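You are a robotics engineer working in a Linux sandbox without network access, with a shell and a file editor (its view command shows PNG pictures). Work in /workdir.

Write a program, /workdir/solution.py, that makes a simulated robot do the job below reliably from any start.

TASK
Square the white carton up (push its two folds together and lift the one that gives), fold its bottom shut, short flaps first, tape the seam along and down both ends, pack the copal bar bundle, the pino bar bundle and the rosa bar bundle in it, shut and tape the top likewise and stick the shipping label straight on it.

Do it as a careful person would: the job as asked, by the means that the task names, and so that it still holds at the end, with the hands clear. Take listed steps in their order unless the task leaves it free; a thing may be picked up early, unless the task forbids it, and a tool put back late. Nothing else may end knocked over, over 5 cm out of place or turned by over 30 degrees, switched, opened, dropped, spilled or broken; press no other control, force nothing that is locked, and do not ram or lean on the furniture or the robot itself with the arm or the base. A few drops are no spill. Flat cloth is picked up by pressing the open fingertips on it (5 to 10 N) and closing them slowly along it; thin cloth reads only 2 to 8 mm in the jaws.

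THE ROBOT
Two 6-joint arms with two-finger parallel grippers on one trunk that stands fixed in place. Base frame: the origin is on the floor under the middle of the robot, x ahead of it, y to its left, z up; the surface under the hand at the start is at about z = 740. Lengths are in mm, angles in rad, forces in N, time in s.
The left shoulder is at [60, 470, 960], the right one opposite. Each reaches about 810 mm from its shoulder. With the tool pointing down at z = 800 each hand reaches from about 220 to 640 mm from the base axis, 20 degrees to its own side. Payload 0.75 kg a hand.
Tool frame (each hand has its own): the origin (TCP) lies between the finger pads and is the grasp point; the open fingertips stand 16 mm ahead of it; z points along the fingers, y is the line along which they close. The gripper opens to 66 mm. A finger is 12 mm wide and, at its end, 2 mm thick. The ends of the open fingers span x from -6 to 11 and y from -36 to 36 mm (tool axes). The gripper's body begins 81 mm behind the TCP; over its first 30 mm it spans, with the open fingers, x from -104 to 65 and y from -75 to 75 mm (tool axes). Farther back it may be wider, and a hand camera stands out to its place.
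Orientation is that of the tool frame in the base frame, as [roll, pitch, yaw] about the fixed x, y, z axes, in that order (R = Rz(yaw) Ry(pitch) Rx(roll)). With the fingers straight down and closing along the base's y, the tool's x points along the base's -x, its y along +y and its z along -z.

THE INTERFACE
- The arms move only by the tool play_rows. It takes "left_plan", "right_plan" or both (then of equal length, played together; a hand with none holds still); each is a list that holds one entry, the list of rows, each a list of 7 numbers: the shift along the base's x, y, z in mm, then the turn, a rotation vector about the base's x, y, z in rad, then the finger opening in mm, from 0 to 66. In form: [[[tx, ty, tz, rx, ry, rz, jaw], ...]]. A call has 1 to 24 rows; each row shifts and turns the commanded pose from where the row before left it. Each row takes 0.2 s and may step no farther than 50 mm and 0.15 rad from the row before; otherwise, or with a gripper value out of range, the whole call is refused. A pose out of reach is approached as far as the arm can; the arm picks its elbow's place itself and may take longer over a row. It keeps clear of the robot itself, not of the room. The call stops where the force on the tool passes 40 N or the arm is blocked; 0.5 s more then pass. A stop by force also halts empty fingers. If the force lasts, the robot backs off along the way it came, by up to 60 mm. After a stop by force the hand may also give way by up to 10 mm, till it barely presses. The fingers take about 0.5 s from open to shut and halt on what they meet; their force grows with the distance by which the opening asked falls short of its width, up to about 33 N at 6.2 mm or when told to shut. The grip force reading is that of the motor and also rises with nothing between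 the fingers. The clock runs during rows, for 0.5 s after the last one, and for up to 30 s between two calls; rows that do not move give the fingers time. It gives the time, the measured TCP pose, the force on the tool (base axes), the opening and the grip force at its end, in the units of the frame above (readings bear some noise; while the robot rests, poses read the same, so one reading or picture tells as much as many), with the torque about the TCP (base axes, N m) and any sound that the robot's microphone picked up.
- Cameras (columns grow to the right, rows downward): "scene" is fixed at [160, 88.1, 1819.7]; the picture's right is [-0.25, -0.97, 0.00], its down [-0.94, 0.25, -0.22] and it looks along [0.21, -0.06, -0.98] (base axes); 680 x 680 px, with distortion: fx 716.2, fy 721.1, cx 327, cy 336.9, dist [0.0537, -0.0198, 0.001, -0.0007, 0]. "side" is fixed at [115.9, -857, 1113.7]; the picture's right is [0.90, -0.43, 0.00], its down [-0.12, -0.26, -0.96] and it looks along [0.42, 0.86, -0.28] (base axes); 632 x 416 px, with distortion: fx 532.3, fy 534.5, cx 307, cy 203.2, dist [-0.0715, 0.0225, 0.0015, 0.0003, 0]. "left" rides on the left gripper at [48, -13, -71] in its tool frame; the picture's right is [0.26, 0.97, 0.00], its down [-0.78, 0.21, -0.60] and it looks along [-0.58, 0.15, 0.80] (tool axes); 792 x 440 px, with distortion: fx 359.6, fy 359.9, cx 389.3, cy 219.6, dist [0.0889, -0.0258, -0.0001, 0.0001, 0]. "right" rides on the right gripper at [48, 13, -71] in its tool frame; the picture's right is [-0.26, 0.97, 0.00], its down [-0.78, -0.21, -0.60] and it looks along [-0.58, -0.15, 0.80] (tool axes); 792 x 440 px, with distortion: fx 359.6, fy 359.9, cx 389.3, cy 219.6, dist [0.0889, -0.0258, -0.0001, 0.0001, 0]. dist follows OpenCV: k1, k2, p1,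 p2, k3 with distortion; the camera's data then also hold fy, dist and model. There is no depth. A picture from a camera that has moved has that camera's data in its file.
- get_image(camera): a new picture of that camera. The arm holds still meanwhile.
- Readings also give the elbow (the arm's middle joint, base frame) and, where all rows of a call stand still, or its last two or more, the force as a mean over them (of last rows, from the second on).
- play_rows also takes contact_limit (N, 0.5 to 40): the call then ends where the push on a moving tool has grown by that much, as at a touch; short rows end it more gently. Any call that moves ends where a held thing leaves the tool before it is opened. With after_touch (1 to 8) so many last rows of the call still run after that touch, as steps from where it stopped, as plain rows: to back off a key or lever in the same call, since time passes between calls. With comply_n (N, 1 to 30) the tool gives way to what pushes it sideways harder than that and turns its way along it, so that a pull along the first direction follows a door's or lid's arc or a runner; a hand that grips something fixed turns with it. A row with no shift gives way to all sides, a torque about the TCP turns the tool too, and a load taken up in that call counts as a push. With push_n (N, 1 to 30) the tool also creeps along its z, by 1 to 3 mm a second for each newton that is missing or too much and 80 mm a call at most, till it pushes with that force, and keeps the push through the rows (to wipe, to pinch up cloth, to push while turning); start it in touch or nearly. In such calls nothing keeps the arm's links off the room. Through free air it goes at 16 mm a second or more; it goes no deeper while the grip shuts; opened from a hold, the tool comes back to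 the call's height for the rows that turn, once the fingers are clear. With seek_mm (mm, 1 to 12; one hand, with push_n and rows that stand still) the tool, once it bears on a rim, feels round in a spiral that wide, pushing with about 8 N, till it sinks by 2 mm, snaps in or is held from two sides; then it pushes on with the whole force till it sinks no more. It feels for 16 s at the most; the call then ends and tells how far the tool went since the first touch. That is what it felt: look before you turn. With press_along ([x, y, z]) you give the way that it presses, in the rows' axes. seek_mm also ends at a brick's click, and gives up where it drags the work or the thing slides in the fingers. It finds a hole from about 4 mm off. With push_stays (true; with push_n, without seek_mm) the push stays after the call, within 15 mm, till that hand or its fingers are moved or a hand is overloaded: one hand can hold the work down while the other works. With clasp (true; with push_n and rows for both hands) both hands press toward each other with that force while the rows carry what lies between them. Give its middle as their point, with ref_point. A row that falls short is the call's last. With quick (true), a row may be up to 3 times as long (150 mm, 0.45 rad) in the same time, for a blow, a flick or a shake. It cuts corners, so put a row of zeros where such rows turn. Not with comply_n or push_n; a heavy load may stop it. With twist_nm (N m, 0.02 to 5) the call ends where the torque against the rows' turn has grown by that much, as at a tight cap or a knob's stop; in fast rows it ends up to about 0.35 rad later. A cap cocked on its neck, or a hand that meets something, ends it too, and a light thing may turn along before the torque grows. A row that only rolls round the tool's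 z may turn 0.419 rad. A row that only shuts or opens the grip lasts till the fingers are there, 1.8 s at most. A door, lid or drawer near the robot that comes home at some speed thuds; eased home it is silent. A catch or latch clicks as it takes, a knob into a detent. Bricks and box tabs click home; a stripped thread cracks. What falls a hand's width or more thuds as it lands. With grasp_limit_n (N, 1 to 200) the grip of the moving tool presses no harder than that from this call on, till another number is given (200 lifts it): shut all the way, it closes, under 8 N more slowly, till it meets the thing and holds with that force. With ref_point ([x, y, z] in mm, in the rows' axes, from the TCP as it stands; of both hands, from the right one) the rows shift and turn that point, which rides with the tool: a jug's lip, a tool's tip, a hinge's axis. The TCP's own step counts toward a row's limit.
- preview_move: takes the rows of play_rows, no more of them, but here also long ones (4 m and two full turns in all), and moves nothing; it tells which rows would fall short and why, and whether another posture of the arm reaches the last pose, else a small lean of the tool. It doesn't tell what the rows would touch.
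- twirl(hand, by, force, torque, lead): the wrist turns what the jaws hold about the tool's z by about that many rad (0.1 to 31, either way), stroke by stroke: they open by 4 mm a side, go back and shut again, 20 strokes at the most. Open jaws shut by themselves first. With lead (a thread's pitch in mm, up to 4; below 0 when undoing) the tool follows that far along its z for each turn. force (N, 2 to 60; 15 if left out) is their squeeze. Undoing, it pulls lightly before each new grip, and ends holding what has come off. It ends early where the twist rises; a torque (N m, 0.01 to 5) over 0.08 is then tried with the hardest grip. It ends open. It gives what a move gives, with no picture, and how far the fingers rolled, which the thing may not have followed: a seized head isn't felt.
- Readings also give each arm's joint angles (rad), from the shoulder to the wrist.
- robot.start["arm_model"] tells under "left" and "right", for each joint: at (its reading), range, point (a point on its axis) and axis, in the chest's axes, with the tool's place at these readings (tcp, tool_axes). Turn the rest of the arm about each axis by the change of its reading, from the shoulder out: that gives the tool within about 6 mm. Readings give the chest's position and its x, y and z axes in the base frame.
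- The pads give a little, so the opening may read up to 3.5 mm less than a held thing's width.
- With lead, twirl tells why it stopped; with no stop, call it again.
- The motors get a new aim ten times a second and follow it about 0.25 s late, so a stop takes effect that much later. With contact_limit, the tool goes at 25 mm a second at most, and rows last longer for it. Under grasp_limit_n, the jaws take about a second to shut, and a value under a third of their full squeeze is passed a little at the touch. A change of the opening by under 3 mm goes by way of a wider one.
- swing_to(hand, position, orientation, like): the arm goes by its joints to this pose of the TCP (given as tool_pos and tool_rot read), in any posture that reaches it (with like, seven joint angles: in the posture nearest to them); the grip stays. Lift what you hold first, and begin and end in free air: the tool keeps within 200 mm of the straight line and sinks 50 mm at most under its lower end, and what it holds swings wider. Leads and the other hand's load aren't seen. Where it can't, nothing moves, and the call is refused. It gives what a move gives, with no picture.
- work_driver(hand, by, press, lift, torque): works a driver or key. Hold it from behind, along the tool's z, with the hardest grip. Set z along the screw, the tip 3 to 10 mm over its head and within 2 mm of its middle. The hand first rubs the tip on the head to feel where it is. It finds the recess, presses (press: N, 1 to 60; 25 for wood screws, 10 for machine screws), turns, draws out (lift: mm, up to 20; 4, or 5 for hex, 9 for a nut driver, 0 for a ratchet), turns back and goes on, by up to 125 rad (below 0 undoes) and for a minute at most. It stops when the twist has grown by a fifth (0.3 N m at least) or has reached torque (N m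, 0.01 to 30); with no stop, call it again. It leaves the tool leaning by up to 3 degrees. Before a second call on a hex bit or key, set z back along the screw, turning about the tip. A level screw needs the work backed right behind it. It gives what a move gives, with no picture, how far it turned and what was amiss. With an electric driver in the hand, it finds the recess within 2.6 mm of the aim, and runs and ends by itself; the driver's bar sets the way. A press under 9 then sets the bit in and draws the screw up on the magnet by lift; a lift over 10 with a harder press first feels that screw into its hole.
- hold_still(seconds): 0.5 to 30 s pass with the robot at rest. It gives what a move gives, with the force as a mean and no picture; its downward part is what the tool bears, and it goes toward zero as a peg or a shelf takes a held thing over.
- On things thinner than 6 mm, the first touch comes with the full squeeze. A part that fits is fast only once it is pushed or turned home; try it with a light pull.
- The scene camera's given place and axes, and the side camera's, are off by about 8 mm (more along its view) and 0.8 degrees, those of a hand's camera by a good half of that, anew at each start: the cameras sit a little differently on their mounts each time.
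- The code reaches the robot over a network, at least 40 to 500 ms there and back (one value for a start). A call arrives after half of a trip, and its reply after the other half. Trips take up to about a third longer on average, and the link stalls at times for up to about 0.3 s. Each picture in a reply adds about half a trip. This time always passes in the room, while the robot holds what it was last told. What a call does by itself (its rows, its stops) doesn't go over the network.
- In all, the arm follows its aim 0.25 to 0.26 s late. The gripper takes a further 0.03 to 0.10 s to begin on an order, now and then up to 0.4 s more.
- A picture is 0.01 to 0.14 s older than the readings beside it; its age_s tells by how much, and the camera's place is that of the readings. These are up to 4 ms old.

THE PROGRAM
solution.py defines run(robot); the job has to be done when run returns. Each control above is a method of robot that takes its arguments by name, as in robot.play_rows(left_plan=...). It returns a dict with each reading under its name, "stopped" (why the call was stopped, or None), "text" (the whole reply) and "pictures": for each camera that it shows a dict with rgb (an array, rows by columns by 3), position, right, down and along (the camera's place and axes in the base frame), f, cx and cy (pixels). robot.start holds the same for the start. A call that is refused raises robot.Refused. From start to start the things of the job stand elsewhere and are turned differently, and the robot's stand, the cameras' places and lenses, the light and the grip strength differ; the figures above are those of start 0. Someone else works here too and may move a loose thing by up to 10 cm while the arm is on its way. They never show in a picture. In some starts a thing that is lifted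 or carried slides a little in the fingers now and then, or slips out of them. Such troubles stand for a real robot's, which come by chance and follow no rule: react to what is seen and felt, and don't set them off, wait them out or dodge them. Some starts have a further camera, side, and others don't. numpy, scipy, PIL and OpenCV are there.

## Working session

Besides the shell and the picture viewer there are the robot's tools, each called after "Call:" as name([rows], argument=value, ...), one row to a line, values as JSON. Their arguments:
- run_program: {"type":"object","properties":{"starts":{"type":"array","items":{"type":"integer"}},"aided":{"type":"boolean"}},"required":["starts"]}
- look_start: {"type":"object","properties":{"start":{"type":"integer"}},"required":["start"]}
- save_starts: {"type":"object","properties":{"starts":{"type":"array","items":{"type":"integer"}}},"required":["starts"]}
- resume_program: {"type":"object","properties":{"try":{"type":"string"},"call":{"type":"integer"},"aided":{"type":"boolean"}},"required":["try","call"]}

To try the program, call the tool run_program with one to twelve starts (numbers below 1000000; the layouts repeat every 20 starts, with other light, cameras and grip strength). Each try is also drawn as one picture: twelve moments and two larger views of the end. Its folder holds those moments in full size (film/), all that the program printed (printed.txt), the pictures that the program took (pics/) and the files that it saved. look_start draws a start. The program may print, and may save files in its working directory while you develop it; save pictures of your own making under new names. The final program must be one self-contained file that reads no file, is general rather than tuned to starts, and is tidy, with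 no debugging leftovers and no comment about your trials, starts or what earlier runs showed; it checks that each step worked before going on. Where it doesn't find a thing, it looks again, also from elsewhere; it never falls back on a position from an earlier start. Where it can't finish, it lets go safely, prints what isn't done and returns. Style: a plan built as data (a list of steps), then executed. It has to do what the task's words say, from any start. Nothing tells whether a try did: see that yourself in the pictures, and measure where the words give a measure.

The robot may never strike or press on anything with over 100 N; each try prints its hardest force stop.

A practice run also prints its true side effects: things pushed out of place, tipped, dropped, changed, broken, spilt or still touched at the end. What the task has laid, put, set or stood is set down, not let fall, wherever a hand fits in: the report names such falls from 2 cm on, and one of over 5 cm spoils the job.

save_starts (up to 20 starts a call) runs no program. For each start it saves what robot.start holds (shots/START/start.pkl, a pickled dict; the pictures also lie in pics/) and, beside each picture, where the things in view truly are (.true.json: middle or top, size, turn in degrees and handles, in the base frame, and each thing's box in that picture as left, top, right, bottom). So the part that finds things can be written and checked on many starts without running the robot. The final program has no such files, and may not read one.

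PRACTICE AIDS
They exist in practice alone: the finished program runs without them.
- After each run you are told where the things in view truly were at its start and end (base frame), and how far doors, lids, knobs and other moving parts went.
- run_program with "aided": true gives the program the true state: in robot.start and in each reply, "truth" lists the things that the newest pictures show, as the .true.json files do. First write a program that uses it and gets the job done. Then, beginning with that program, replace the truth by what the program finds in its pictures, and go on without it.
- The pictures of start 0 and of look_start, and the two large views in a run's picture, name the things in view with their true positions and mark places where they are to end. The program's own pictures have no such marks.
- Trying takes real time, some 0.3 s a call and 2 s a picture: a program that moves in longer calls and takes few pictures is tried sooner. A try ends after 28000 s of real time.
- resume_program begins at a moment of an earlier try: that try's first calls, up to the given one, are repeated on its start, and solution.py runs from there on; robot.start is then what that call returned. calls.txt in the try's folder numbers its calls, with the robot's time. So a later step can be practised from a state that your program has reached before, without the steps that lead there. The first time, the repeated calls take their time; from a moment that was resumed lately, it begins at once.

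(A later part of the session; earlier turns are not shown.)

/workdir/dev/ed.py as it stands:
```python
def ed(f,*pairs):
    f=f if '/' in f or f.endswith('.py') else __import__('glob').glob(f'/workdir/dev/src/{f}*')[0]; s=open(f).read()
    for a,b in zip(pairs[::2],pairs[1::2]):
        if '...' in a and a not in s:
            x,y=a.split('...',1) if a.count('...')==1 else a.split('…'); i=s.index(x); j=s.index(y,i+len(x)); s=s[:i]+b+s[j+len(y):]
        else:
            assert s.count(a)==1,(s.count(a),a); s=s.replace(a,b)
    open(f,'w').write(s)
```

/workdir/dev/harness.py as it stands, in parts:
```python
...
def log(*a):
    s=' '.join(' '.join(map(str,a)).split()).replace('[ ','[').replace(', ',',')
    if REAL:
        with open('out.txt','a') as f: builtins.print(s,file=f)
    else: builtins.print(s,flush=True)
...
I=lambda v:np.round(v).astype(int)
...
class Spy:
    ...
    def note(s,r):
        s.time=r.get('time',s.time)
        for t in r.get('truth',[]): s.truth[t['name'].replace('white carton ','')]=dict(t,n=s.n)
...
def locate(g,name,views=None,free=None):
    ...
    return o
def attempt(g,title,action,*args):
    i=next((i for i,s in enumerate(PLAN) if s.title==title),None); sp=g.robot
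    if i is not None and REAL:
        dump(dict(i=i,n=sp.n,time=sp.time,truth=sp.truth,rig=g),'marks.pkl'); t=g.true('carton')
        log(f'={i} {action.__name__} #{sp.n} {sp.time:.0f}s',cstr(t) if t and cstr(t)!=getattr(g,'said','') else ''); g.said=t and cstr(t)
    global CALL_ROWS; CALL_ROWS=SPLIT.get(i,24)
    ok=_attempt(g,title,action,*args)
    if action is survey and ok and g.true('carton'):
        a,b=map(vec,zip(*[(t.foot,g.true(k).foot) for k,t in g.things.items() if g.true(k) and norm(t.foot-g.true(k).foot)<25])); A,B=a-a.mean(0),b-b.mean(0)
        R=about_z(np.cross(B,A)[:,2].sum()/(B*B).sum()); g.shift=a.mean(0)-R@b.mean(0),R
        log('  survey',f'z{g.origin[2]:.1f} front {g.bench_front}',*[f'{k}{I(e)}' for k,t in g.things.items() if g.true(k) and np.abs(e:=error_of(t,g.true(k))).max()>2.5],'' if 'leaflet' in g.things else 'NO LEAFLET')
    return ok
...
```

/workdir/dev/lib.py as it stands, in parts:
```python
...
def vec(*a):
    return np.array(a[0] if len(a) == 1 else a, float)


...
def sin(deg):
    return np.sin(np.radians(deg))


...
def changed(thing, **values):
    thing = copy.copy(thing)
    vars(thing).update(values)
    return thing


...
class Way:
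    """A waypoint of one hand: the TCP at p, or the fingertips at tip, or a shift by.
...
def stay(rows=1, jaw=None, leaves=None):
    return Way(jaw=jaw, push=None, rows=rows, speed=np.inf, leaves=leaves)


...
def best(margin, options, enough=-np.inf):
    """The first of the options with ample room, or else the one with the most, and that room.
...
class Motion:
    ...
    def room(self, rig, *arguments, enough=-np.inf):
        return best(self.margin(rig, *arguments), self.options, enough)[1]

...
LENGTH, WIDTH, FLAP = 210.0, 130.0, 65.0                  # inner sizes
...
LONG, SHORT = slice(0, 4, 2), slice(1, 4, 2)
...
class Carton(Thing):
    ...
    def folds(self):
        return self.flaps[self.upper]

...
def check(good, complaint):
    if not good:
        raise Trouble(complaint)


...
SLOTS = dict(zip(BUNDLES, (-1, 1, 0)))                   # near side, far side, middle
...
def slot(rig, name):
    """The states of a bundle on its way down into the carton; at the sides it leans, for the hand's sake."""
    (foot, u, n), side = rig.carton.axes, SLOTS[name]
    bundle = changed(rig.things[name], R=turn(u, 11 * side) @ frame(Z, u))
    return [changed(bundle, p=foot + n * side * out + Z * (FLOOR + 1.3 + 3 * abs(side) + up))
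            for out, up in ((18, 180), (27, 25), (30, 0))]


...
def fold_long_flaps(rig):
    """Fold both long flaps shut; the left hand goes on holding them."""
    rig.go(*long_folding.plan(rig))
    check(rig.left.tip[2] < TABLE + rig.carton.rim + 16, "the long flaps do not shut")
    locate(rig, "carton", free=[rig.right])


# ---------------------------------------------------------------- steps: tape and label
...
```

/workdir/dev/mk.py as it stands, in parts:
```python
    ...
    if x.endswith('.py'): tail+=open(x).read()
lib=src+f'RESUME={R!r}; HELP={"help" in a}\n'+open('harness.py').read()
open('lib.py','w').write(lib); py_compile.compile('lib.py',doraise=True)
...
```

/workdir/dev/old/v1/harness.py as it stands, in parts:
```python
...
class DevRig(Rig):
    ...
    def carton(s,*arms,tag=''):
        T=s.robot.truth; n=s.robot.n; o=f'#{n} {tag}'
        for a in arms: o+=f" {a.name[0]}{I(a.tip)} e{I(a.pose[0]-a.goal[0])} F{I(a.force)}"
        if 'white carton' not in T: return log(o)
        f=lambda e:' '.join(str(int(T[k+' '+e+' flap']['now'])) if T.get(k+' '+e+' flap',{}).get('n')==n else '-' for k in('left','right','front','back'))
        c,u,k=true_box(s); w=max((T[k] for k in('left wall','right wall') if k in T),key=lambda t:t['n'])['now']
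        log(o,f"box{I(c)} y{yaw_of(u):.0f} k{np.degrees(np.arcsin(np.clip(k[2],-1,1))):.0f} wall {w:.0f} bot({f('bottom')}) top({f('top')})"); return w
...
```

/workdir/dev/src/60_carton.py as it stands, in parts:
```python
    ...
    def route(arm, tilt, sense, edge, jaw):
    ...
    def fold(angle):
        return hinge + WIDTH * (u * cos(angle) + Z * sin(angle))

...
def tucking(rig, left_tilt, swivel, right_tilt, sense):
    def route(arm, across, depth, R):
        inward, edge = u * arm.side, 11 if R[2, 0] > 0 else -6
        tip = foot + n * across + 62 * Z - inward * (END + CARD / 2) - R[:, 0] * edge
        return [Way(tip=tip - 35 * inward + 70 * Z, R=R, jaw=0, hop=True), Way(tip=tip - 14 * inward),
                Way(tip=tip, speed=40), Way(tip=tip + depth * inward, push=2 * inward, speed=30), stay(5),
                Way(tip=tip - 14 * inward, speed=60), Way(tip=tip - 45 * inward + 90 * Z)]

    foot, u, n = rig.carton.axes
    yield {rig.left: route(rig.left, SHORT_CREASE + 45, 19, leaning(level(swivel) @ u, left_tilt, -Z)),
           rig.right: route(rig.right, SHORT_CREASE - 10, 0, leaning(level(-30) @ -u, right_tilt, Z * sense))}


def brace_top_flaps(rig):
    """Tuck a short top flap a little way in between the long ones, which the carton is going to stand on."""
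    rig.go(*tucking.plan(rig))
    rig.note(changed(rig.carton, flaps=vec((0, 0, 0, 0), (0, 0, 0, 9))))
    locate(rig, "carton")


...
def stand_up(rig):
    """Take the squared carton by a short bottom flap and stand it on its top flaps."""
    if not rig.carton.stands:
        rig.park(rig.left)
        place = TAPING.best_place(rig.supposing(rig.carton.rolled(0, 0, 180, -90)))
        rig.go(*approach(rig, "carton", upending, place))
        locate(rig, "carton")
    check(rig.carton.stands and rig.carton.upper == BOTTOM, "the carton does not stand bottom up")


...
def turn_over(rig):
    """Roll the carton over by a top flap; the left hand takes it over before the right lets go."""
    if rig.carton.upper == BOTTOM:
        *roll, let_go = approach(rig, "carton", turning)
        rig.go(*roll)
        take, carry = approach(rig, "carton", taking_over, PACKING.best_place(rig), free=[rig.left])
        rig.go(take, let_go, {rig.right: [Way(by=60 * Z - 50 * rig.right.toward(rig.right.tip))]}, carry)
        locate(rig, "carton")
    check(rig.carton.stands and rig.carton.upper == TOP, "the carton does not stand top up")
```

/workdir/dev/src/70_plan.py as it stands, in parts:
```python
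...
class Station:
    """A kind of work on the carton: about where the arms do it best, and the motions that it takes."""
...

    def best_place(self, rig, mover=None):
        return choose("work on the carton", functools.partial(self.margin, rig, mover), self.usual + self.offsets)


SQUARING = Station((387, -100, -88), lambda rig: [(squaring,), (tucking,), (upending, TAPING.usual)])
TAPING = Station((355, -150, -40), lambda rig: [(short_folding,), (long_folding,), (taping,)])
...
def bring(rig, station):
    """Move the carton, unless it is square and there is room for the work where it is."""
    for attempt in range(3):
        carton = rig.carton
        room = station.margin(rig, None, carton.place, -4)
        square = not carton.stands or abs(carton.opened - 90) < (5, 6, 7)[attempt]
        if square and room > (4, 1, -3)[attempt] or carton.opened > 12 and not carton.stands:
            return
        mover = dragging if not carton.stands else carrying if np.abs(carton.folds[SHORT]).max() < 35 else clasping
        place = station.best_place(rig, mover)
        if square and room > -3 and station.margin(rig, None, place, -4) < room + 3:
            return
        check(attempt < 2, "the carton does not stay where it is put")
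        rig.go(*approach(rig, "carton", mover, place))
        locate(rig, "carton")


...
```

```bash
cd /workdir/dev; export OMP_NUM_THREADS=1; cat > t1.py <<'E'
from ed import ed
ed('70','''    def best_place(self, rig, mover=None):
...self.usual + self.offsets)
''','''    def best_place(self, rig, mover=None):
        """The place with the most room, among those that the mover can bring the carton to, and that room."""
        return best(functools.partial(self.margin, rig, mover), self.usual + self.offsets, -4)
''','''        place = station.best_place(rig, mover)
...            return
''','''        place, more = station.best_place(rig, mover)
        if square and room > max(more - 3, -3):
            return
        check(more > -3, "there is no room for the carton")
''')
ed('60','place = TAPING.best_place(','place, _ = TAPING.best_place(','PACKING.best_place(rig),','PACKING.best_place(rig)[0],',
'''push=2 * inward, speed=30), stay(5),
                Way(tip=tip - 14 * inward, speed=60),''','''push=2 * inward, speed=30),
                stay(5, leaves=tucked), Way(tip=tip - 14 * inward, speed=60),''',
'''    foot, u, n = rig.carton.axes
    yield {rig.left: route(rig.left, SHORT''','''    (foot, u, n), tucked = rig.carton.axes, changed(rig.carton, flaps=vec((0, 0, 0, 0), (0, 0, 0, 9)))
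    yield {rig.left: route(rig.left, SHORT''','''    rig.note(changed(rig.carton, flaps=vec((0, 0, 0, 0), (0, 0, 0, 9))))
''','')
ed('55','''    (foot, u, n), side = rig.carton.axes, SLOTS[name]
''','''    carton, (foot, u, n), side = rig.carton, rig.carton.axes, SLOTS[name]
    foot = foot - sum(out * FLAP / 2 * sin(np.clip(carton.fold(out), 0, 22)) for out in (u, -u))
''')
ed('65','rig.carton.rim + 16, "the long','rig.carton.rim + 15, "the long','''    locate(rig, "carton", free=[rig.right])
''','''    locate(rig, "carton", free=[rig.right])
    check(rig.carton.folds[LONG].min() > 78, "a long flap stands open")
''')
ed('harness.py','def attempt(g,','''_bp=Station.best_place
def bp(s,*a):
    t=time.time(); o,m=_bp(s,*a); log('  choose work',o if o is None else I(o),f'm{m:.0f} {time.time()-t:.0f}s'); return o,m
Station.best_place=bp
def attempt(g,''')
E
python3 t1.py; ./mk.py; time python3 dry.py 20 23 30 32 36 39
```

```text
23 04:39
*20 sim723 cpu8 4:lay [480 245 0] m10 0s | 5:work [369 -100 -88] m13 1s | 8:work [355 -150 -40] m13 0s | 9:work [355 -150 -40] m13 0s | 16:work [350 -110 -68] m11 0s | 17:work [347 -64 -68] m9 3s | 24:work [355 -150 -40] m12 0s
*23 sim746 cpu14 3:lay [500 275 0] m14 0s | 4:lay [480 350 0] m14 0s | 5:work [387 -136 -88] m10 1s | 8:work [355 -150 -40] m11 0s | 9:work [355 -150 -40] m11 0s | 16:work [350 -110 -62] m11 0s | 17:work [365 -64 -62] m9 3s | 24:work [355 -168 -52] m10 5s
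*32 sim777 cpu25 2:lay [380 200 -25] m42 0s | 3:lay [580 140 0] m12 0s | 4:lay [440 245 -25] m13 0s | 5:work [351 -160 -88] m10 10s | 8:work [355 -150 -40] m13 0s | 9:work [355 -150 -40] m13 0s | 16:work [350 -110 -62] m11 0s | 17:work [365 -64 -62] m9 3s | 24:work [355 -150 -40] m12 0s | 31:work [386 -117 -55] m-4 7s | 32:plan stick the label on (-45,65,1) m-1 l.t[273 -81 788][14,7]
*30 sim732 cpu42 4:lay [320 365 0] m22 0s | 5:work [387 -118 -88] m12 0s | 8:work [337 -150 -46] m10 5s | 9:work [337 -150 -46] m10 5s | 16:work [350 -110 -62] m11 0s | 17:work [347 -64 -68] m9 3s | 24:work [337 -186 -52] m7 24s
*36 sim750 cpu27 2:lay [360 215 0] m20 0s | 3:lay [360 290 0] m23 0s | 4:lay [580 200 0] m12 0s | 8:work [355 -150 -40] m13 0s | 9:work [355 -150 -40] m13 0s | 16:work [350 -110 -62] m11 0s | 17:work [347 -82 -62] m1 11s | 18:work [347 -82 -62] m1 11s | 20:plan move a bundle (20,20,0,10) m1 l.b[589 82 777][1,32] | 24:work [355 -150 -46] m10 1s
*39 sim764 cpu16 3:lay [420 215 -90] m12 0s | 4:lay [300 365 0] m11 1s | 5:work [387 -136 -88] m12 1s | 8:work [355 -150 -46] m15 0s | 9:work [355 -150 -46] m15 0s | 16:work [350 -110 -62] m11 0s | 17:work [365 -64 -62] m9 3s | 24:work [355 -168 -52] m10 5s
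real	1m6.525s
user	2m10.677s
sys	0m0.111s
```

```bash
cd /workdir/dev; ./mk.py help tries=2
```

```text
23 04:40
```

Call:
run_program(starts=[48,49,50,51,52,53,54,55,56,57], aided=true)

```text
start 48: the program ran to its end; ended at 214 s after 155 calls; force stops 0; side effects: none; picture: runs/066_start48/film.png
truly, at the start (base frame, mm): white carton middle [410.0, -164.0, 742.0], turned -118.0 degrees; copal bar bundle middle [386.0, 20.0, 753.0], turned -86.0 degrees; white carton inside top [373.0, -145.0, 808.0], turned -118.0 degrees; pino bar bundle middle [423.0, 98.0, 753.0], turned -93.0 degrees; rosa bar bundle middle [419.0, 229.0, 753.0], turned 135.0 degrees; shipping label middle [614.0, 134.0, 815.0], turned -105.0 degrees; white carton left bottom flap middle [360.0, -93.0, 748.0], turned to 0.0 degrees (shut 90.0, open 0.0); white carton front bottom flap middle [338.0, -126.0, 742.0], turned to 0.0 degrees (shut 90.0, open 0.0); white carton back bottom flap middle [278.0, -241.0, 750.0], turned to 0.0 degrees (shut 90.0, open 0.0); white carton left wall middle [429.0, -129.0, 748.0], turned to 2.0 degrees (shut 90.0, open 0.0); white carton right bottom flap middle [263.0, -279.0, 744.0], turned to -0.0 degrees (shut 90.0, open 0.0); white carton back wall middle [350.0, -279.0, 750.0], turned to 178.0 degrees (shut 90.0, open 0.0); label feeder middle [651.0, 125.0, 777.0], turned -105.0 degrees; white carton right wall middle [331.0, -315.0, 744.0], turned to 2.0 degrees (shut 90.0, open 0.0); white carton left top flap middle [497.0, -165.0, 748.0], turned to 0.0 degrees (shut 90.0, open 0.0); white carton front top flap middle [482.0, -202.0, 742.0], turned to 0.0 degrees (shut 90.0, open 0.0)
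truly, at the end (base frame, mm): white carton middle [387.0, -90.0, 742.0], turned -90.0 degrees; copal bar bundle middle [303.0, 209.0, 753.0], turned 180.0 degrees; white carton inside top [345.0, -90.0, 808.0], turned -90.0 degrees; pino bar bundle middle [497.0, 176.0, 753.0], turned -65.0 degrees; rosa bar bundle middle [419.0, 229.0, 753.0], turned 135.0 degrees; shipping label middle [614.0, 134.0, 815.0], turned -105.0 degrees; white carton back bottom flap middle [304.0, -220.0, 750.0], turned to 0.0 degrees (shut 90.0, open 0.0); white carton right bottom flap middle [308.0, -260.0, 744.0], turned to 0.1 degrees (shut 90.0, open 0.0); white carton back wall middle [386.0, -220.0, 750.0], turned to 178.0 degrees (shut 90.0, open 0.0); white carton left bottom flap middle [309.0, -50.0, 748.0], turned to 0.0 degrees (shut 90.0, open 0.0); white carton right wall middle [386.0, -260.0, 744.0], turned to 2.0 degrees (shut 90.0, open 0.0); white carton left wall middle [387.0, -50.0, 748.0], turned to 2.0 degrees (shut 90.0, open 0.0); white carton front bottom flap middle [305.0, -90.0, 742.0], turned to 0.2 degrees (shut 90.0, open 0.0); white carton back top flap middle [467.0, -221.0, 750.0], turned to 0.0 degrees (shut 90.0, open 0.0); white carton right top flap middle [463.0, -261.0, 744.0], turned to 0.1 degrees (shut 90.0, open 0.0); white carton left top flap middle [464.0, -50.0, 748.0], turned to 0.0 degrees (shut 90.0, open 0.0)
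truly, parts that move: white carton left bottom flap turns from 90 (shut) to 0 (open) degrees: 0 at the start, 0 to 0 on the way, 0 at the end; white carton front bottom flap turns from 90 (shut) to 0 (open) degrees: 0 at the start, 0 to 0.2 on the way, 0.2 at the end; white carton back bottom flap turns from 90 (shut) to 0 (open) degrees: 0 at the start, 0 to 0 on the way, 0 at the end; white carton left wall turns from 90 (shut) to 0 (open) degrees: 2 at the start, 2 to 2 on the way, 2 at the end; white carton right bottom flap turns from 90 (shut) to 0 (open) degrees: -0 at the start, -0 to 0.1 on the way, 0.1 at the end; white carton back wall turns from 90 (shut) to 0 (open) degrees: 178 at the start, 178 to 178 on the way, 178 at the end; white carton right wall turns from 90 (shut) to 0 (open) degrees: 2 at the start, 2 to 2 on the way, 2 at the end; white carton left top flap turns from 90 (shut) to 0 (open) degrees: 0 at the start, 0 to 0 on the way, 0 at the end

start 49: the program ran to its end; ended at 268 s after 177 calls; force stops 1, the hardest at 40 N; side effects: none; picture: runs/066_start49/film.png
truly, at the start (base frame, mm): white carton middle [371.0, -207.0, 742.0], turned -60.0 degrees; copal bar bundle middle [370.0, -26.0, 753.0], turned -81.0 degrees; white carton inside top [335.0, -229.0, 808.0], turned -60.0 degrees; pino bar bundle middle [296.0, 41.0, 753.0], turned -91.0 degrees; rosa bar bundle middle [332.0, 183.0, 753.0], turned 60.0 degrees; shipping label middle [537.0, 45.0, 815.0], turned -89.0 degrees; white carton back wall middle [437.0, -319.0, 750.0], turned to 178.0 degrees (shut 90.0, open 0.0); white carton left wall middle [351.0, -173.0, 748.0], turned to 2.0 degrees (shut 90.0, open 0.0); white carton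 back bottom flap middle [367.0, -361.0, 750.0], turned to 0.0 degrees (shut 90.0, open 0.0); white carton front bottom flap middle [301.0, -249.0, 742.0], turned to 0.0 degrees (shut 90.0, open 0.0); white carton left bottom flap middle [284.0, -212.0, 748.0], turned to 0.0 degrees (shut 90.0, open 0.0); white carton back top flap middle [507.0, -278.0, 750.0], turned to 0.0 degrees (shut 90.0, open 0.0); white carton front top flap middle [441.0, -166.0, 742.0], turned to 0.0 degrees (shut 90.0, open 0.0); white carton right wall middle [457.0, -354.0, 744.0], turned to 2.0 degrees (shut 90.0, open 0.0); white carton left top flap middle [417.0, -134.0, 748.0], turned to 0.0 degrees (shut 90.0, open 0.0); white carton right bottom flap middle [391.0, -393.0, 744.0], turned to -0.0 degrees (shut 90.0, open 0.0)
truly, at the end (base frame, mm): white carton middle [388.0, -81.0, 742.0], turned -81.0 degrees; copal bar bundle middle [553.0, 228.0, 753.0], turned -89.0 degrees; white carton inside top [346.0, -87.0, 808.0], turned -81.0 degrees; pino bar bundle middle [534.0, 151.0, 753.0], turned -90.0 degrees; rosa bar bundle middle [351.0, 239.0, 753.0], turned 66.0 degrees; shipping label middle [537.0, 45.0, 815.0], turned -89.0 degrees; white carton back bottom flap middle [328.0, -222.0, 750.0], turned to 0.1 degrees (shut 90.0, open 0.0); white carton right bottom flap middle [339.0, -261.0, 744.0], turned to 0.1 degrees (shut 90.0, open 0.0); white carton left bottom flap middle [305.0, -54.0, 748.0], turned to 0.2 degrees (shut 90.0, open 0.0); white carton back wall middle [409.0, -209.0, 750.0], turned to 178.0 degrees (shut 90.0, open 0.0); white carton right wall middle [415.0, -249.0, 744.0], turned to 2.0 degrees (shut 90.0, open 0.0); white carton left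 wall middle [381.0, -41.0, 748.0], turned to 2.0 degrees (shut 90.0, open 0.0); white carton front bottom flap middle [307.0, -94.0, 742.0], turned to 0.1 degrees (shut 90.0, open 0.0); white carton left top flap middle [458.0, -29.0, 748.0], turned to 0.1 degrees (shut 90.0, open 0.0); white carton back top flap middle [489.0, -196.0, 750.0], turned to 0.1 degrees (shut 90.0, open 0.0); white carton right top flap middle [492.0, -236.0, 744.0], turned to 0.0 degrees (shut 90.0, open 0.0)
truly, parts that move: white carton back wall turns from 90 (shut) to 0 (open) degrees: 178 at the start, 178 to 178 on the way, 178 at the end; white carton left wall turns from 90 (shut) to 0 (open) degrees: 2 at the start, 2 to 2 on the way, 2 at the end; white carton back bottom flap turns from 90 (shut) to 0 (open) degrees: 0 at the start, 0 to 0.1 on the way, 0.1 at the end; white carton front bottom flap turns from 90 (shut) to 0 (open) degrees: 0 at the start, 0 to 0.1 on the way, 0.1 at the end; white carton left bottom flap turns from 90 (shut) to 0 (open) degrees: 0 at the start, 0 to 0.2 on the way, 0.2 at the end; white carton back top flap turns from 90 (shut) to 0 (open) degrees: 0 at the start, 0 to 0.1 on the way, 0.1 at the end; white carton front top flap turns from 90 (shut) to 0 (open) degrees: 0 at the start, 0 to 0.1 on the way, 0 at the end; white carton right wall turns from 90 (shut) to 0 (open) degrees: 2 at the start, 2 to 2 on the way, 2 at the end

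start 50: the program ran to its end; ended at 735 s after 321 calls; force stops 0; side effects: none; picture: runs/066_start50/film.png
truly, at the start (base frame, mm): white carton middle [293.0, -84.0, 742.0], turned -73.0 degrees; copal bar bundle middle [321.0, 84.0, 753.0], turned -96.0 degrees; white carton inside top [253.0, -96.0, 808.0], turned -73.0 degrees; pino bar bundle middle [318.0, 175.0, 753.0], turned -91.0 degrees; rosa bar bundle middle [381.0, 285.0, 753.0], turned -94.0 degrees; shipping label middle [500.0, 154.0, 815.0], turned -76.0 degrees; white carton front top flap middle [371.0, -60.0, 742.0], turned to 0.0 degrees (shut 90.0, open 0.0); white carton left top flap middle [355.0, -23.0, 748.0], turned to 0.0 degrees (shut 90.0, open 0.0); white carton left wall middle [281.0, -45.0, 748.0], turned to 2.0 degrees (shut 90.0, open 0.0); white carton back wall middle [330.0, -208.0, 750.0], turned to 178.0 degrees (shut 90.0, open 0.0); white carton back top flap middle [408.0, -184.0, 750.0], turned to 0.0 degrees (shut 90.0, open 0.0); white carton front bottom flap middle [215.0, -107.0, 742.0], turned to 0.0 degrees (shut 90.0, open 0.0); white carton left bottom flap middle [207.0, -68.0, 748.0], turned to 0.0 degrees (shut 90.0, open 0.0); white carton right top flap middle [416.0, -224.0, 744.0], turned to -0.0 degrees (shut 90.0, open 0.0); white carton back bottom flap middle [253.0, -231.0, 750.0], turned to 0.0 degrees (shut 90.0, open 0.0); leaflet middle [614.0, -179.0, 873.0], turned -89.0 degrees
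truly, at the end (base frame, mm): white carton middle [383.0, -102.0, 854.0], turned 135.0 degrees; copal bar bundle middle [324.0, 364.0, 753.0], turned -91.0 degrees; white carton inside top [335.0, -149.0, 896.0], turned 135.0 degrees; pino bar bundle middle [324.0, 218.0, 753.0], turned -112.0 degrees; rosa bar bundle middle [381.0, 285.0, 753.0], turned -94.0 degrees; shipping label middle [500.0, 154.0, 815.0], turned -76.0 degrees; white carton right bottom flap middle [282.0, -96.0, 898.0], turned to 90.0 degrees (shut 90.0, open 0.0); white carton back bottom flap middle [310.0, -171.0, 902.0], turned to 90.3 degrees (shut 90.0, open 0.0); white carton right wall middle [259.0, -72.0, 854.0], turned to 89.0 degrees (shut 90.0, open 0.0); white carton back wall middle [286.0, -195.0, 854.0], turned to 91.0 degrees (shut 90.0, open 0.0); white carton front bottom flap middle [359.0, -125.0, 902.0], turned to 90.3 degrees (shut 90.0, open 0.0); white carton left bottom flap middle [386.0, -201.0, 898.0], turned to 90.0 degrees (shut 90.0, open 0.0); white carton left wall middle [409.0, -225.0, 854.0], turned to 89.0 degrees (shut 90.0, open 0.0); white carton right top flap middle [259.0, -72.0, 777.0], turned to 0.3 degrees (shut 90.0, open 0.0); white carton back top flap middle [286.0, -195.0, 773.0], turned to -0.3 degrees (shut 90.0, open 0.0); white carton front top flap middle [382.0, -103.0, 773.0], turned to 1.3 degrees (shut 90.0, open 0.0)
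truly, parts that move: white carton front top flap turns from 90 (shut) to 0 (open) degrees: 0 at the start, 0 to 3.1 on the way, 1.3 at the end; white carton left top flap turns from 90 (shut) to 0 (open) degrees: 0 at the start, 0 to 1.2 on the way, 1 at the end; white carton left wall turns from 90 (shut) to 0 (open) degrees: 2 at the start, 2 to 135 on the way, 89 at the end; white carton back wall turns from 90 (shut) to 0 (open) degrees: 178 at the start, 45 to 178 on the way, 91 at the end; white carton back top flap turns from 90 (shut) to 0 (open) degrees: 0 at the start, -0.6 to 0.4 on the way, -0.3 at the end; white carton front bottom flap turns from 90 (shut) to 0 (open) degrees: 0 at the start, -0.7 to 90.4 on the way, 90.3 at the end; white carton left bottom flap turns from 90 (shut) to 0 (open) degrees: 0 at the start, 0 to 143.6 on the way, 90 at the end; white carton right top flap turns from 90 (shut) to 0 (open) degrees: -0 at the start, -0 to 0.3 on the way, 0.3 at the end

start 51: the program ran to its end; ended at 598 s after 338 calls; force stops 0; side effects: none; picture: runs/066_start51/film.png
truly, at the start (base frame, mm): white carton middle [455.0, -188.0, 742.0], turned -84.0 degrees; copal bar bundle middle [458.0, 188.0, 753.0], turned 104.0 degrees; white carton inside top [413.0, -192.0, 808.0], turned -84.0 degrees; pino bar bundle middle [346.0, -4.0, 753.0], turned -91.0 degrees; rosa bar bundle middle [353.0, 75.0, 753.0], turned -87.0 degrees; shipping label middle [514.0, 32.0, 815.0], turned -95.0 degrees; white carton front bottom flap middle [374.0, -196.0, 742.0], turned to 0.0 degrees (shut 90.0, open 0.0); white carton left bottom flap middle [373.0, -156.0, 748.0], turned to 0.0 degrees (shut 90.0, open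 0.0); white carton back bottom flap middle [388.0, -326.0, 750.0], turned to 0.0 degrees (shut 90.0, open 0.0); white carton left wall middle [450.0, -148.0, 748.0], turned to 2.0 degrees (shut 90.0, open 0.0); white carton back wall middle [469.0, -317.0, 750.0], turned to 178.0 degrees (shut 90.0, open 0.0); white carton right bottom flap middle [396.0, -365.0, 744.0], turned to -0.0 degrees (shut 90.0, open 0.0); white carton left top flap middle [527.0, -140.0, 748.0], turned to 0.0 degrees (shut 90.0, open 0.0); white carton front top flap middle [536.0, -179.0, 742.0], turned to 0.0 degrees (shut 90.0, open 0.0); white carton back top flap middle [549.0, -308.0, 750.0], turned to 0.0 degrees (shut 90.0, open 0.0); red tape gun middle [421.0, -509.0, 769.0], turned 6.0 degrees
truly, at the end (base frame, mm): white carton middle [362.0, -137.0, 854.0], turned 130.0 degrees; copal bar bundle middle [458.0, 188.0, 753.0], turned 104.0 degrees; white carton inside top [310.0, -180.0, 896.0], turned 130.0 degrees; pino bar bundle middle [339.0, 294.0, 753.0], turned -66.0 degrees; rosa bar bundle middle [340.0, 219.0, 753.0], turned -67.0 degrees; shipping label middle [514.0, 32.0, 815.0], turned -95.0 degrees; white carton back bottom flap middle [257.0, -218.0, 935.0], turned to 2.6 degrees (shut 90.0, open 0.0); white carton right bottom flap middle [260.0, -122.0, 905.0], turned to 77.8 degrees (shut 90.0, open 0.0); white carton front bottom flap middle [353.0, -144.0, 933.0], turned to 19.9 degrees (shut 90.0, open 0.0); white carton right wall middle [240.0, -96.0, 854.0], turned to 87.8 degrees (shut 90.0, open 0.0); white carton back wall middle [256.0, -219.0, 854.0], turned to 92.2 degrees (shut 90.0, open 0.0); white carton left bottom flap middle [357.0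, -234.0, 897.0], turned to 91.7 degrees (shut 90.0, open 0.0); white carton left wall middle [377.0, -260.0, 854.0], turned to 87.8 degrees (shut 90.0, open 0.0); white carton right top flap middle [240.0, -96.0, 776.0], turned to -0.0 degrees (shut 90.0, open 0.0); white carton back top flap middle [256.0, -219.0, 773.0], turned to 1.2 degrees (shut 90.0, open 0.0); white carton front top flap middle [359.0, -139.0, 773.0], turned to 5.3 degrees (shut 90.0, open 0.0)
truly, parts that move: white carton front bottom flap turns from 90 (shut) to 0 (open) degrees: 0 at the start, 0 to 42.4 on the way, 19.9 at the end; white carton left bottom flap turns from 90 (shut) to 0 (open) degrees: 0 at the start, -1.1 to 152.2 on the way, 91.7 at the end; white carton back bottom flap turns from 90 (shut) to 0 (open) degrees: 0 at the start, 0 to 2.7 on the way, 2.6 at the end; white carton left wall turns from 90 (shut) to 0 (open) degrees: 2 at the start, 2 to 135 on the way, 87.8 at the end; white carton back wall turns from 90 (shut) to 0 (open) degrees: 178 at the start, 45 to 178 on the way, 92.2 at the end; white carton right bottom flap turns from 90 (shut) to 0 (open) degrees: -0 at the start, -0.5 to 129.6 on the way, 77.8 at the end; white carton left top flap turns from 90 (shut) to 0 (open) degrees: 0 at the start, -1.4 to 1.2 on the way, -1.2 at the end; white carton front top flap turns from 90 (shut) to 0 (open) degrees: 0 at the start, 0 to 19.1 on the way, 5.3 at the end

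start 52: the program ran to its end; ended at 324 s after 187 calls; force stops 2, the hardest at 40 N; side effects: none; picture: runs/066_start52/film.png
truly, at the start (base frame, mm): white carton middle [446.0, -233.0, 742.0], turned -80.0 degrees; copal bar bundle middle [343.0, -68.0, 753.0], turned -93.0 degrees; white carton inside top [405.0, -240.0, 808.0], turned -80.0 degrees; pino bar bundle middle [360.0, 3.0, 753.0], turned -99.0 degrees; rosa bar bundle middle [330.0, 162.0, 753.0], turned 55.0 degrees; shipping label middle [516.0, -31.0, 815.0], turned -79.0 degrees; white carton left bottom flap middle [363.0, -207.0, 748.0], turned to 0.0 degrees (shut 90.0, open 0.0); white carton front bottom flap middle [366.0, -247.0, 742.0], turned to 0.0 degrees (shut 90.0, open 0.0); white carton left wall middle [439.0, -194.0, 748.0], turned to 2.0 degrees (shut 90.0, open 0.0); white carton back bottom flap middle [389.0, -375.0, 750.0], turned to 0.0 degrees (shut 90.0, open 0.0); white carton left top flap middle [515.0, -180.0, 748.0], turned to 0.0 degrees (shut 90.0, open 0.0); white carton back wall middle [469.0, -361.0, 750.0], turned to 178.0 degrees (shut 90.0, open 0.0); label feeder middle [553.0, -24.0, 777.0], turned -79.0 degrees; white carton front top flap middle [526.0, -219.0, 742.0], turned to 0.0 degrees (shut 90.0, open 0.0); white carton right bottom flap middle [400.0, -414.0, 744.0], turned to -0.0 degrees (shut 90.0, open 0.0); white carton back top flap middle [549.0, -347.0, 750.0], turned to 0.0 degrees (shut 90.0, open 0.0)
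truly, at the end (base frame, mm): white carton middle [354.0, -125.0, 742.0], turned -83.0 degrees; copal bar bundle middle [534.0, 214.0, 753.0], turned -91.0 degrees; white carton inside top [312.0, -130.0, 808.0], turned -83.0 degrees; pino bar bundle middle [517.0, 140.0, 753.0], turned -91.0 degrees; rosa bar bundle middle [338.0, 231.0, 753.0], turned 65.0 degrees; shipping label middle [516.0, -31.0, 815.0], turned -79.0 degrees; white carton back bottom flap middle [288.0, -263.0, 750.0], turned to 0.0 degrees (shut 90.0, open 0.0); white carton left bottom flap middle [272.0, -94.0, 748.0], turned to 0.1 degrees (shut 90.0, open 0.0); white carton back wall middle [369.0, -254.0, 750.0], turned to 178.0 degrees (shut 90.0, open 0.0); white carton left wall middle [349.0, -85.0, 748.0], turned to 2.0 degrees (shut 90.0, open 0.0); white carton front bottom flap middle [273.0, -134.0, 742.0], turned to 0.1 degrees (shut 90.0, open 0.0); white carton left top flap middle [426.0, -76.0, 748.0], turned to 0.1 degrees (shut 90.0, open 0.0); white carton back top flap middle [450.0, -245.0, 750.0], turned to 0.0 degrees (shut 90.0, open 0.0); white carton front top flap middle [435.0, -116.0, 742.0], turned to 0.1 degrees (shut 90.0, open 0.0); label feeder middle [553.0, -24.0, 777.0], turned -79.0 degrees
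truly, parts that move: white carton left bottom flap turns from 90 (shut) to 0 (open) degrees: 0 at the start, 0 to 0.1 on the way, 0.1 at the end; white carton front bottom flap turns from 90 (shut) to 0 (open) degrees: 0 at the start, 0 to 0.1 on the way, 0.1 at the end; white carton left wall turns from 90 (shut) to 0 (open) degrees: 2 at the start, 2 to 2.3 on the way, 2 at the end; white carton back bottom flap turns from 90 (shut) to 0 (open) degrees: 0 at the start, 0 to 0 on the way, 0 at the end; white carton left top flap turns from 90 (shut) to 0 (open) degrees: 0 at the start, 0 to 0.1 on the way, 0.1 at the end; white carton back wall turns from 90 (shut) to 0 (open) degrees: 178 at the start, 177.7 to 178 on the way, 178 at the end; white carton front top flap turns from 90 (shut) to 0 (open) degrees: 0 at the start, 0 to 0.1 on the way, 0.1 at the end; white carton right bottom flap turns from 90 (shut) to 0 (open) degrees: -0 at the start, -0 to 0.1 on the way, 0.1 at the end

start 53: the program ran to its end; ended at 228 s after 152 calls; force stops 1, the hardest at 41 N; side effects: none; picture: runs/066_start53/film.png
truly, at the start (base frame, mm): white carton middle [449.0, -223.0, 742.0], turned -85.0 degrees; copal bar bundle middle [340.0, -18.0, 753.0], turned -82.0 degrees; white carton inside top [407.0, -227.0, 808.0], turned -85.0 degrees; pino bar bundle middle [363.0, 47.0, 753.0], turned -90.0 degrees; rosa bar bundle middle [366.0, 208.0, 753.0], turned -165.0 degrees; shipping label middle [510.0, 9.0, 815.0], turned -88.0 degrees; white carton back bottom flap middle [380.0, -360.0, 750.0], turned to 0.0 degrees (shut 90.0, open 0.0); white carton back wall middle [461.0, -353.0, 750.0], turned to 178.0 degrees (shut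 90.0, open 0.0); white carton front bottom flap middle [368.0, -231.0, 742.0], turned to 0.0 degrees (shut 90.0, open 0.0); white carton left bottom flap middle [368.0, -191.0, 748.0], turned to 0.0 degrees (shut 90.0, open 0.0); white carton right bottom flap middle [388.0, -400.0, 744.0], turned to -0.0 degrees (shut 90.0, open 0.0); white carton left wall middle [445.0, -183.0, 748.0], turned to 2.0 degrees (shut 90.0, open 0.0); white carton back top flap middle [542.0, -345.0, 750.0], turned to 0.0 degrees (shut 90.0, open 0.0); white carton front top flap middle [530.0, -216.0, 742.0], turned to 0.0 degrees (shut 90.0, open 0.0); white carton left top flap middle [522.0, -176.0, 748.0], turned to 0.0 degrees (shut 90.0, open 0.0); leaflet middle [734.0, -241.0, 873.0], turned -90.0 degrees
truly, at the end (base frame, mm): white carton middle [346.0, -100.0, 742.0], turned -77.0 degrees; copal bar bundle middle [279.0, 216.0, 753.0], turned 180.0 degrees; white carton inside top [305.0, -109.0, 808.0], turned -77.0 degrees; pino bar bundle middle [520.0, 142.0, 753.0], turned -89.0 degrees; rosa bar bundle middle [366.0, 208.0, 753.0], turned -165.0 degrees; shipping label middle [510.0, 9.0, 815.0], turned -88.0 degrees; white carton back bottom flap middle [296.0, -244.0, 750.0], turned to 0.0 degrees (shut 90.0, open 0.0); white carton back wall middle [375.0, -226.0, 750.0], turned to 178.0 degrees (shut 90.0, open 0.0); white carton left bottom flap middle [261.0, -78.0, 748.0], turned to 0.0 degrees (shut 90.0, open 0.0); white carton left wall middle [337.0, -60.0, 748.0], turned to 2.0 degrees (shut 90.0, open 0.0); white carton front bottom flap middle [266.0, -118.0, 742.0], turned to 0.4 degrees (shut 90.0, open 0.0); white carton left top flap middle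 [412.0, -43.0, 748.0], turned to 0.0 degrees (shut 90.0, open 0.0); white carton back top flap middle [454.0, -208.0, 750.0], turned to 0.0 degrees (shut 90.0, open 0.0); white carton front top flap middle [425.0, -81.0, 742.0], turned to 0.3 degrees (shut 90.0, open 0.0); label feeder middle [548.0, 11.0, 777.0], turned -88.0 degrees
truly, parts that move: white carton back bottom flap turns from 90 (shut) to 0 (open) degrees: 0 at the start, 0 to 0 on the way, 0 at the end; white carton back wall turns from 90 (shut) to 0 (open) degrees: 178 at the start, 178 to 178 on the way, 178 at the end; white carton front bottom flap turns from 90 (shut) to 0 (open) degrees: 0 at the start, 0 to 0.4 on the way, 0.4 at the end; white carton left bottom flap turns from 90 (shut) to 0 (open) degrees: 0 at the start, 0 to 0 on the way, 0 at the end; white carton right bottom flap turns from 90 (shut) to 0 (open) degrees: -0 at the start, -0 to -0 on the way, -0 at the end; white carton left wall turns from 90 (shut) to 0 (open) degrees: 2 at the start, 2 to 2 on the way, 2 at the end; white carton back top flap turns from 90 (shut) to 0 (open) degrees: 0 at the start, 0 to 0 on the way, 0 at the end; white carton front top flap turns from 90 (shut) to 0 (open) degrees: 0 at the start, 0 to 0.3 on the way, 0.3 at the end

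start 54: the program ran to its end; ended at 286 s after 184 calls; force stops 1, the hardest at 40 N; side effects: none; picture: runs/066_start54/film.png
truly, at the start (base frame, mm): white carton middle [423.0, -187.0, 742.0], turned -127.0 degrees; copal bar bundle middle [304.0, -9.0, 753.0], turned -86.0 degrees; white carton inside top [389.0, -162.0, 808.0], turned -127.0 degrees; pino bar bundle middle [387.0, 62.0, 753.0], turned -93.0 degrees; rosa bar bundle middle [384.0, 184.0, 753.0], turned 39.0 degrees; shipping label middle [532.0, 54.0, 815.0], turned -94.0 degrees; white carton front bottom flap middle [357.0, -139.0, 742.0], turned to 0.0 degrees (shut 90.0, open 0.0); white carton left bottom flap middle [384.0, -109.0, 748.0], turned to 0.0 degrees (shut 90.0, open 0.0); white carton back bottom flap middle [280.0, -243.0, 750.0], turned to 0.0 degrees (shut 90.0, open 0.0); white carton left wall middle [447.0, -155.0, 748.0], turned to 2.0 degrees (shut 90.0, open 0.0); white carton back wall middle [345.0, -292.0, 750.0], turned to 178.0 degrees (shut 90.0, open 0.0); white carton right bottom flap middle [259.0, -278.0, 744.0], turned to -0.0 degrees (shut 90.0, open 0.0); white carton right wall middle [321.0, -324.0, 744.0], turned to 2.0 degrees (shut 90.0, open 0.0); white carton left top flap middle [509.0, -201.0, 748.0], turned to 0.0 degrees (shut 90.0, open 0.0); white carton front top flap middle [488.0, -236.0, 742.0], turned to 0.0 degrees (shut 90.0, open 0.0); white carton back top flap middle [411.0, -340.0, 750.0], turned to 0.0 degrees (shut 90.0, open 0.0)
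truly, at the end (base frame, mm): white carton middle [381.0, -70.0, 742.0], turned -91.0 degrees; copal bar bundle middle [495.0, 240.0, 753.0], turned -139.0 degrees; white carton inside top [339.0, -69.0, 808.0], turned -91.0 degrees; pino bar bundle middle [317.0, 205.0, 753.0], turned -139.0 degrees; rosa bar bundle middle [415.0, 223.0, 753.0], turned 41.0 degrees; shipping label middle [532.0, 54.0, 815.0], turned -94.0 degrees; white carton back bottom flap middle [297.0, -198.0, 750.0], turned to 0.1 degrees (shut 90.0, open 0.0); white carton right bottom flap middle [299.0, -238.0, 744.0], turned to -0.0 degrees (shut 90.0, open 0.0); white carton back wall middle [378.0, -200.0, 750.0], turned to 178.0 degrees (shut 90.0, open 0.0); white carton left bottom flap middle [305.0, -28.0, 748.0], turned to 0.1 degrees (shut 90.0, open 0.0); white carton right wall middle [377.0, -241.0, 744.0], turned to 2.0 degrees (shut 90.0, open 0.0); white carton left wall middle [382.0, -30.0, 748.0], turned to 2.0 degrees (shut 90.0, open 0.0); white carton front bottom flap middle [300.0, -68.0, 742.0], turned to 0.1 degrees (shut 90.0, open 0.0); white carton right top flap middle [454.0, -242.0, 744.0], turned to 0.3 degrees (shut 90.0, open 0.0); white carton back top flap middle [459.0, -202.0, 750.0], turned to 0.0 degrees (shut 90.0, open 0.0); white carton left top flap middle [459.0, -32.0, 748.0], turned to 0.0 degrees (shut 90.0, open 0.0)
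truly, parts that move: white carton front bottom flap turns from 90 (shut) to 0 (open) degrees: 0 at the start, 0 to 0.1 on the way, 0.1 at the end; white carton left bottom flap turns from 90 (shut) to 0 (open) degrees: 0 at the start, 0 to 0.1 on the way, 0.1 at the end; white carton back bottom flap turns from 90 (shut) to 0 (open) degrees: 0 at the start, 0 to 0.1 on the way, 0.1 at the end; white carton left wall turns from 90 (shut) to 0 (open) degrees: 2 at the start, 2 to 2 on the way, 2 at the end; white carton back wall turns from 90 (shut) to 0 (open) degrees: 178 at the start, 178 to 178 on the way, 178 at the end; white carton right bottom flap turns from 90 (shut) to 0 (open) degrees: -0 at the start, -0 to -0 on the way, -0 at the end; white carton right wall turns from 90 (shut) to 0 (open) degrees: 2 at the start, 2 to 2 on the way, 2 at the end; white carton left top flap turns from 90 (shut) to 0 (open) degrees: 0 at the start, 0 to 0 on the way, 0 at the end

start 55: the program ran to its end; ended at 377 s after 211 calls; force stops 0; side effects: none; picture: runs/066_start55/film.png
truly, at the start (base frame, mm): white carton middle [321.0, -147.0, 742.0], turned -102.0 degrees; copal bar bundle middle [371.0, 21.0, 753.0], turned -90.0 degrees; white carton inside top [280.0, -139.0, 808.0], turned -102.0 degrees; pino bar bundle middle [362.0, 102.0, 753.0], turned -85.0 degrees; rosa bar bundle middle [344.0, 240.0, 753.0], turned 149.0 degrees; shipping label middle [531.0, 178.0, 815.0], turned -116.0 degrees; white carton left wall middle [330.0, -108.0, 748.0], turned to 2.0 degrees (shut 90.0, open 0.0); white carton left top flap middle [405.0, -124.0, 748.0], turned to 0.0 degrees (shut 90.0, open 0.0); white carton left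 bottom flap middle [254.0, -92.0, 748.0], turned to 0.0 degrees (shut 90.0, open 0.0); white carton front top flap middle [401.0, -164.0, 742.0], turned to 0.0 degrees (shut 90.0, open 0.0); white carton front bottom flap middle [242.0, -130.0, 742.0], turned to 0.0 degrees (shut 90.0, open 0.0); white carton back wall middle [295.0, -274.0, 750.0], turned to 178.0 degrees (shut 90.0, open 0.0); white carton back top flap middle [374.0, -291.0, 750.0], turned to 0.0 degrees (shut 90.0, open 0.0); white carton back bottom flap middle [215.0, -258.0, 750.0], turned to 0.0 degrees (shut 90.0, open 0.0); label feeder middle [565.0, 161.0, 777.0], turned -116.0 degrees; white carton right wall middle [286.0, -314.0, 744.0], turned to 2.0 degrees (shut 90.0, open 0.0)
truly, at the end (base frame, mm): white carton middle [376.0, -132.0, 742.0], turned -80.0 degrees; copal bar bundle middle [322.0, 353.0, 753.0], turned -65.0 degrees; white carton inside top [334.0, -139.0, 808.0], turned -80.0 degrees; pino bar bundle middle [460.0, 244.0, 753.0], turned 179.0 degrees; rosa bar bundle middle [344.0, 240.0, 753.0], turned 149.0 degrees; shipping label middle [531.0, 178.0, 815.0], turned -116.0 degrees; white carton back bottom flap middle [317.0, -274.0, 750.0], turned to 0.0 degrees (shut 90.0, open 0.0); white carton right bottom flap middle [328.0, -313.0, 744.0], turned to 0.1 degrees (shut 90.0, open 0.0); white carton front bottom flap middle [296.0, -146.0, 742.0], turned to 0.2 degrees (shut 90.0, open 0.0); white carton back wall middle [398.0, -260.0, 750.0], turned to 178.0 degrees (shut 90.0, open 0.0); white carton left bottom flap middle [293.0, -106.0, 748.0], turned to 0.0 degrees (shut 90.0, open 0.0); white carton right wall middle [404.0, -300.0, 744.0],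 turned to 2.0 degrees (shut 90.0, open 0.0); white carton left wall middle [369.0, -93.0, 748.0], turned to 2.0 degrees (shut 90.0, open 0.0); white carton left top flap middle [446.0, -80.0, 748.0], turned to 0.0 degrees (shut 90.0, open 0.0); white carton back top flap middle [478.0, -247.0, 750.0], turned to 0.0 degrees (shut 90.0, open 0.0); white carton right top flap middle [481.0, -287.0, 744.0], turned to 0.0 degrees (shut 90.0, open 0.0)
truly, parts that move: white carton left wall turns from 90 (shut) to 0 (open) degrees: 2 at the start, 2 to 2 on the way, 2 at the end; white carton left top flap turns from 90 (shut) to 0 (open) degrees: 0 at the start, 0 to 0 on the way, 0 at the end; white carton left bottom flap turns from 90 (shut) to 0 (open) degrees: 0 at the start, 0 to 0 on the way, 0 at the end; white carton front top flap turns from 90 (shut) to 0 (open) degrees: 0 at the start, 0 to 0.1 on the way, 0.1 at the end; white carton front bottom flap turns from 90 (shut) to 0 (open) degrees: 0 at the start, 0 to 0.2 on the way, 0.2 at the end; white carton back wall turns from 90 (shut) to 0 (open) degrees: 178 at the start, 178 to 178 on the way, 178 at the end; white carton back top flap turns from 90 (shut) to 0 (open) degrees: 0 at the start, 0 to 0 on the way, 0 at the end; white carton back bottom flap turns from 90 (shut) to 0 (open) degrees: 0 at the start, 0 to 0 on the way, 0 at the end

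start 56: the program ran to its end; ended at 474 s after 241 calls; force stops 0; side effects: none; picture: runs/066_start56/film.png
truly, at the start (base frame, mm): white carton middle [384.0, -191.0, 742.0], turned -100.0 degrees; copal bar bundle middle [384.0, -14.0, 753.0], turned -85.0 degrees; white carton inside top [343.0, -183.0, 808.0], turned -100.0 degrees; pino bar bundle middle [347.0, 69.0, 753.0], turned -98.0 degrees; rosa bar bundle middle [360.0, 159.0, 753.0], turned -73.0 degrees; shipping label middle [544.0, 97.0, 815.0], turned -106.0 degrees; white carton back wall middle [360.0, -318.0, 750.0], turned to 178.0 degrees (shut 90.0, open 0.0); white carton left wall middle [391.0, -151.0, 748.0], turned to 2.0 degrees (shut 90.0, open 0.0); white carton front bottom flap middle [304.0, -176.0, 742.0], turned to 0.0 degrees (shut 90.0, open 0.0); white carton back bottom flap middle [280.0, -304.0, 750.0], turned to 0.0 degrees (shut 90.0, open 0.0); white carton left bottom flap middle [315.0, -137.0, 748.0], turned to 0.0 degrees (shut 90.0, open 0.0); white carton front top flap middle [464.0, -205.0, 742.0], turned to 0.0 degrees (shut 90.0, open 0.0); white carton back top flap middle [440.0, -333.0, 750.0], turned to 0.0 degrees (shut 90.0, open 0.0); white carton left top flap middle [467.0, -165.0, 748.0], turned to 0.0 degrees (shut 90.0, open 0.0); white carton right wall middle [353.0, -358.0, 744.0], turned to 2.0 degrees (shut 90.0, open 0.0); white carton right bottom flap middle [277.0, -344.0, 744.0], turned to -0.0 degrees (shut 90.0, open 0.0)
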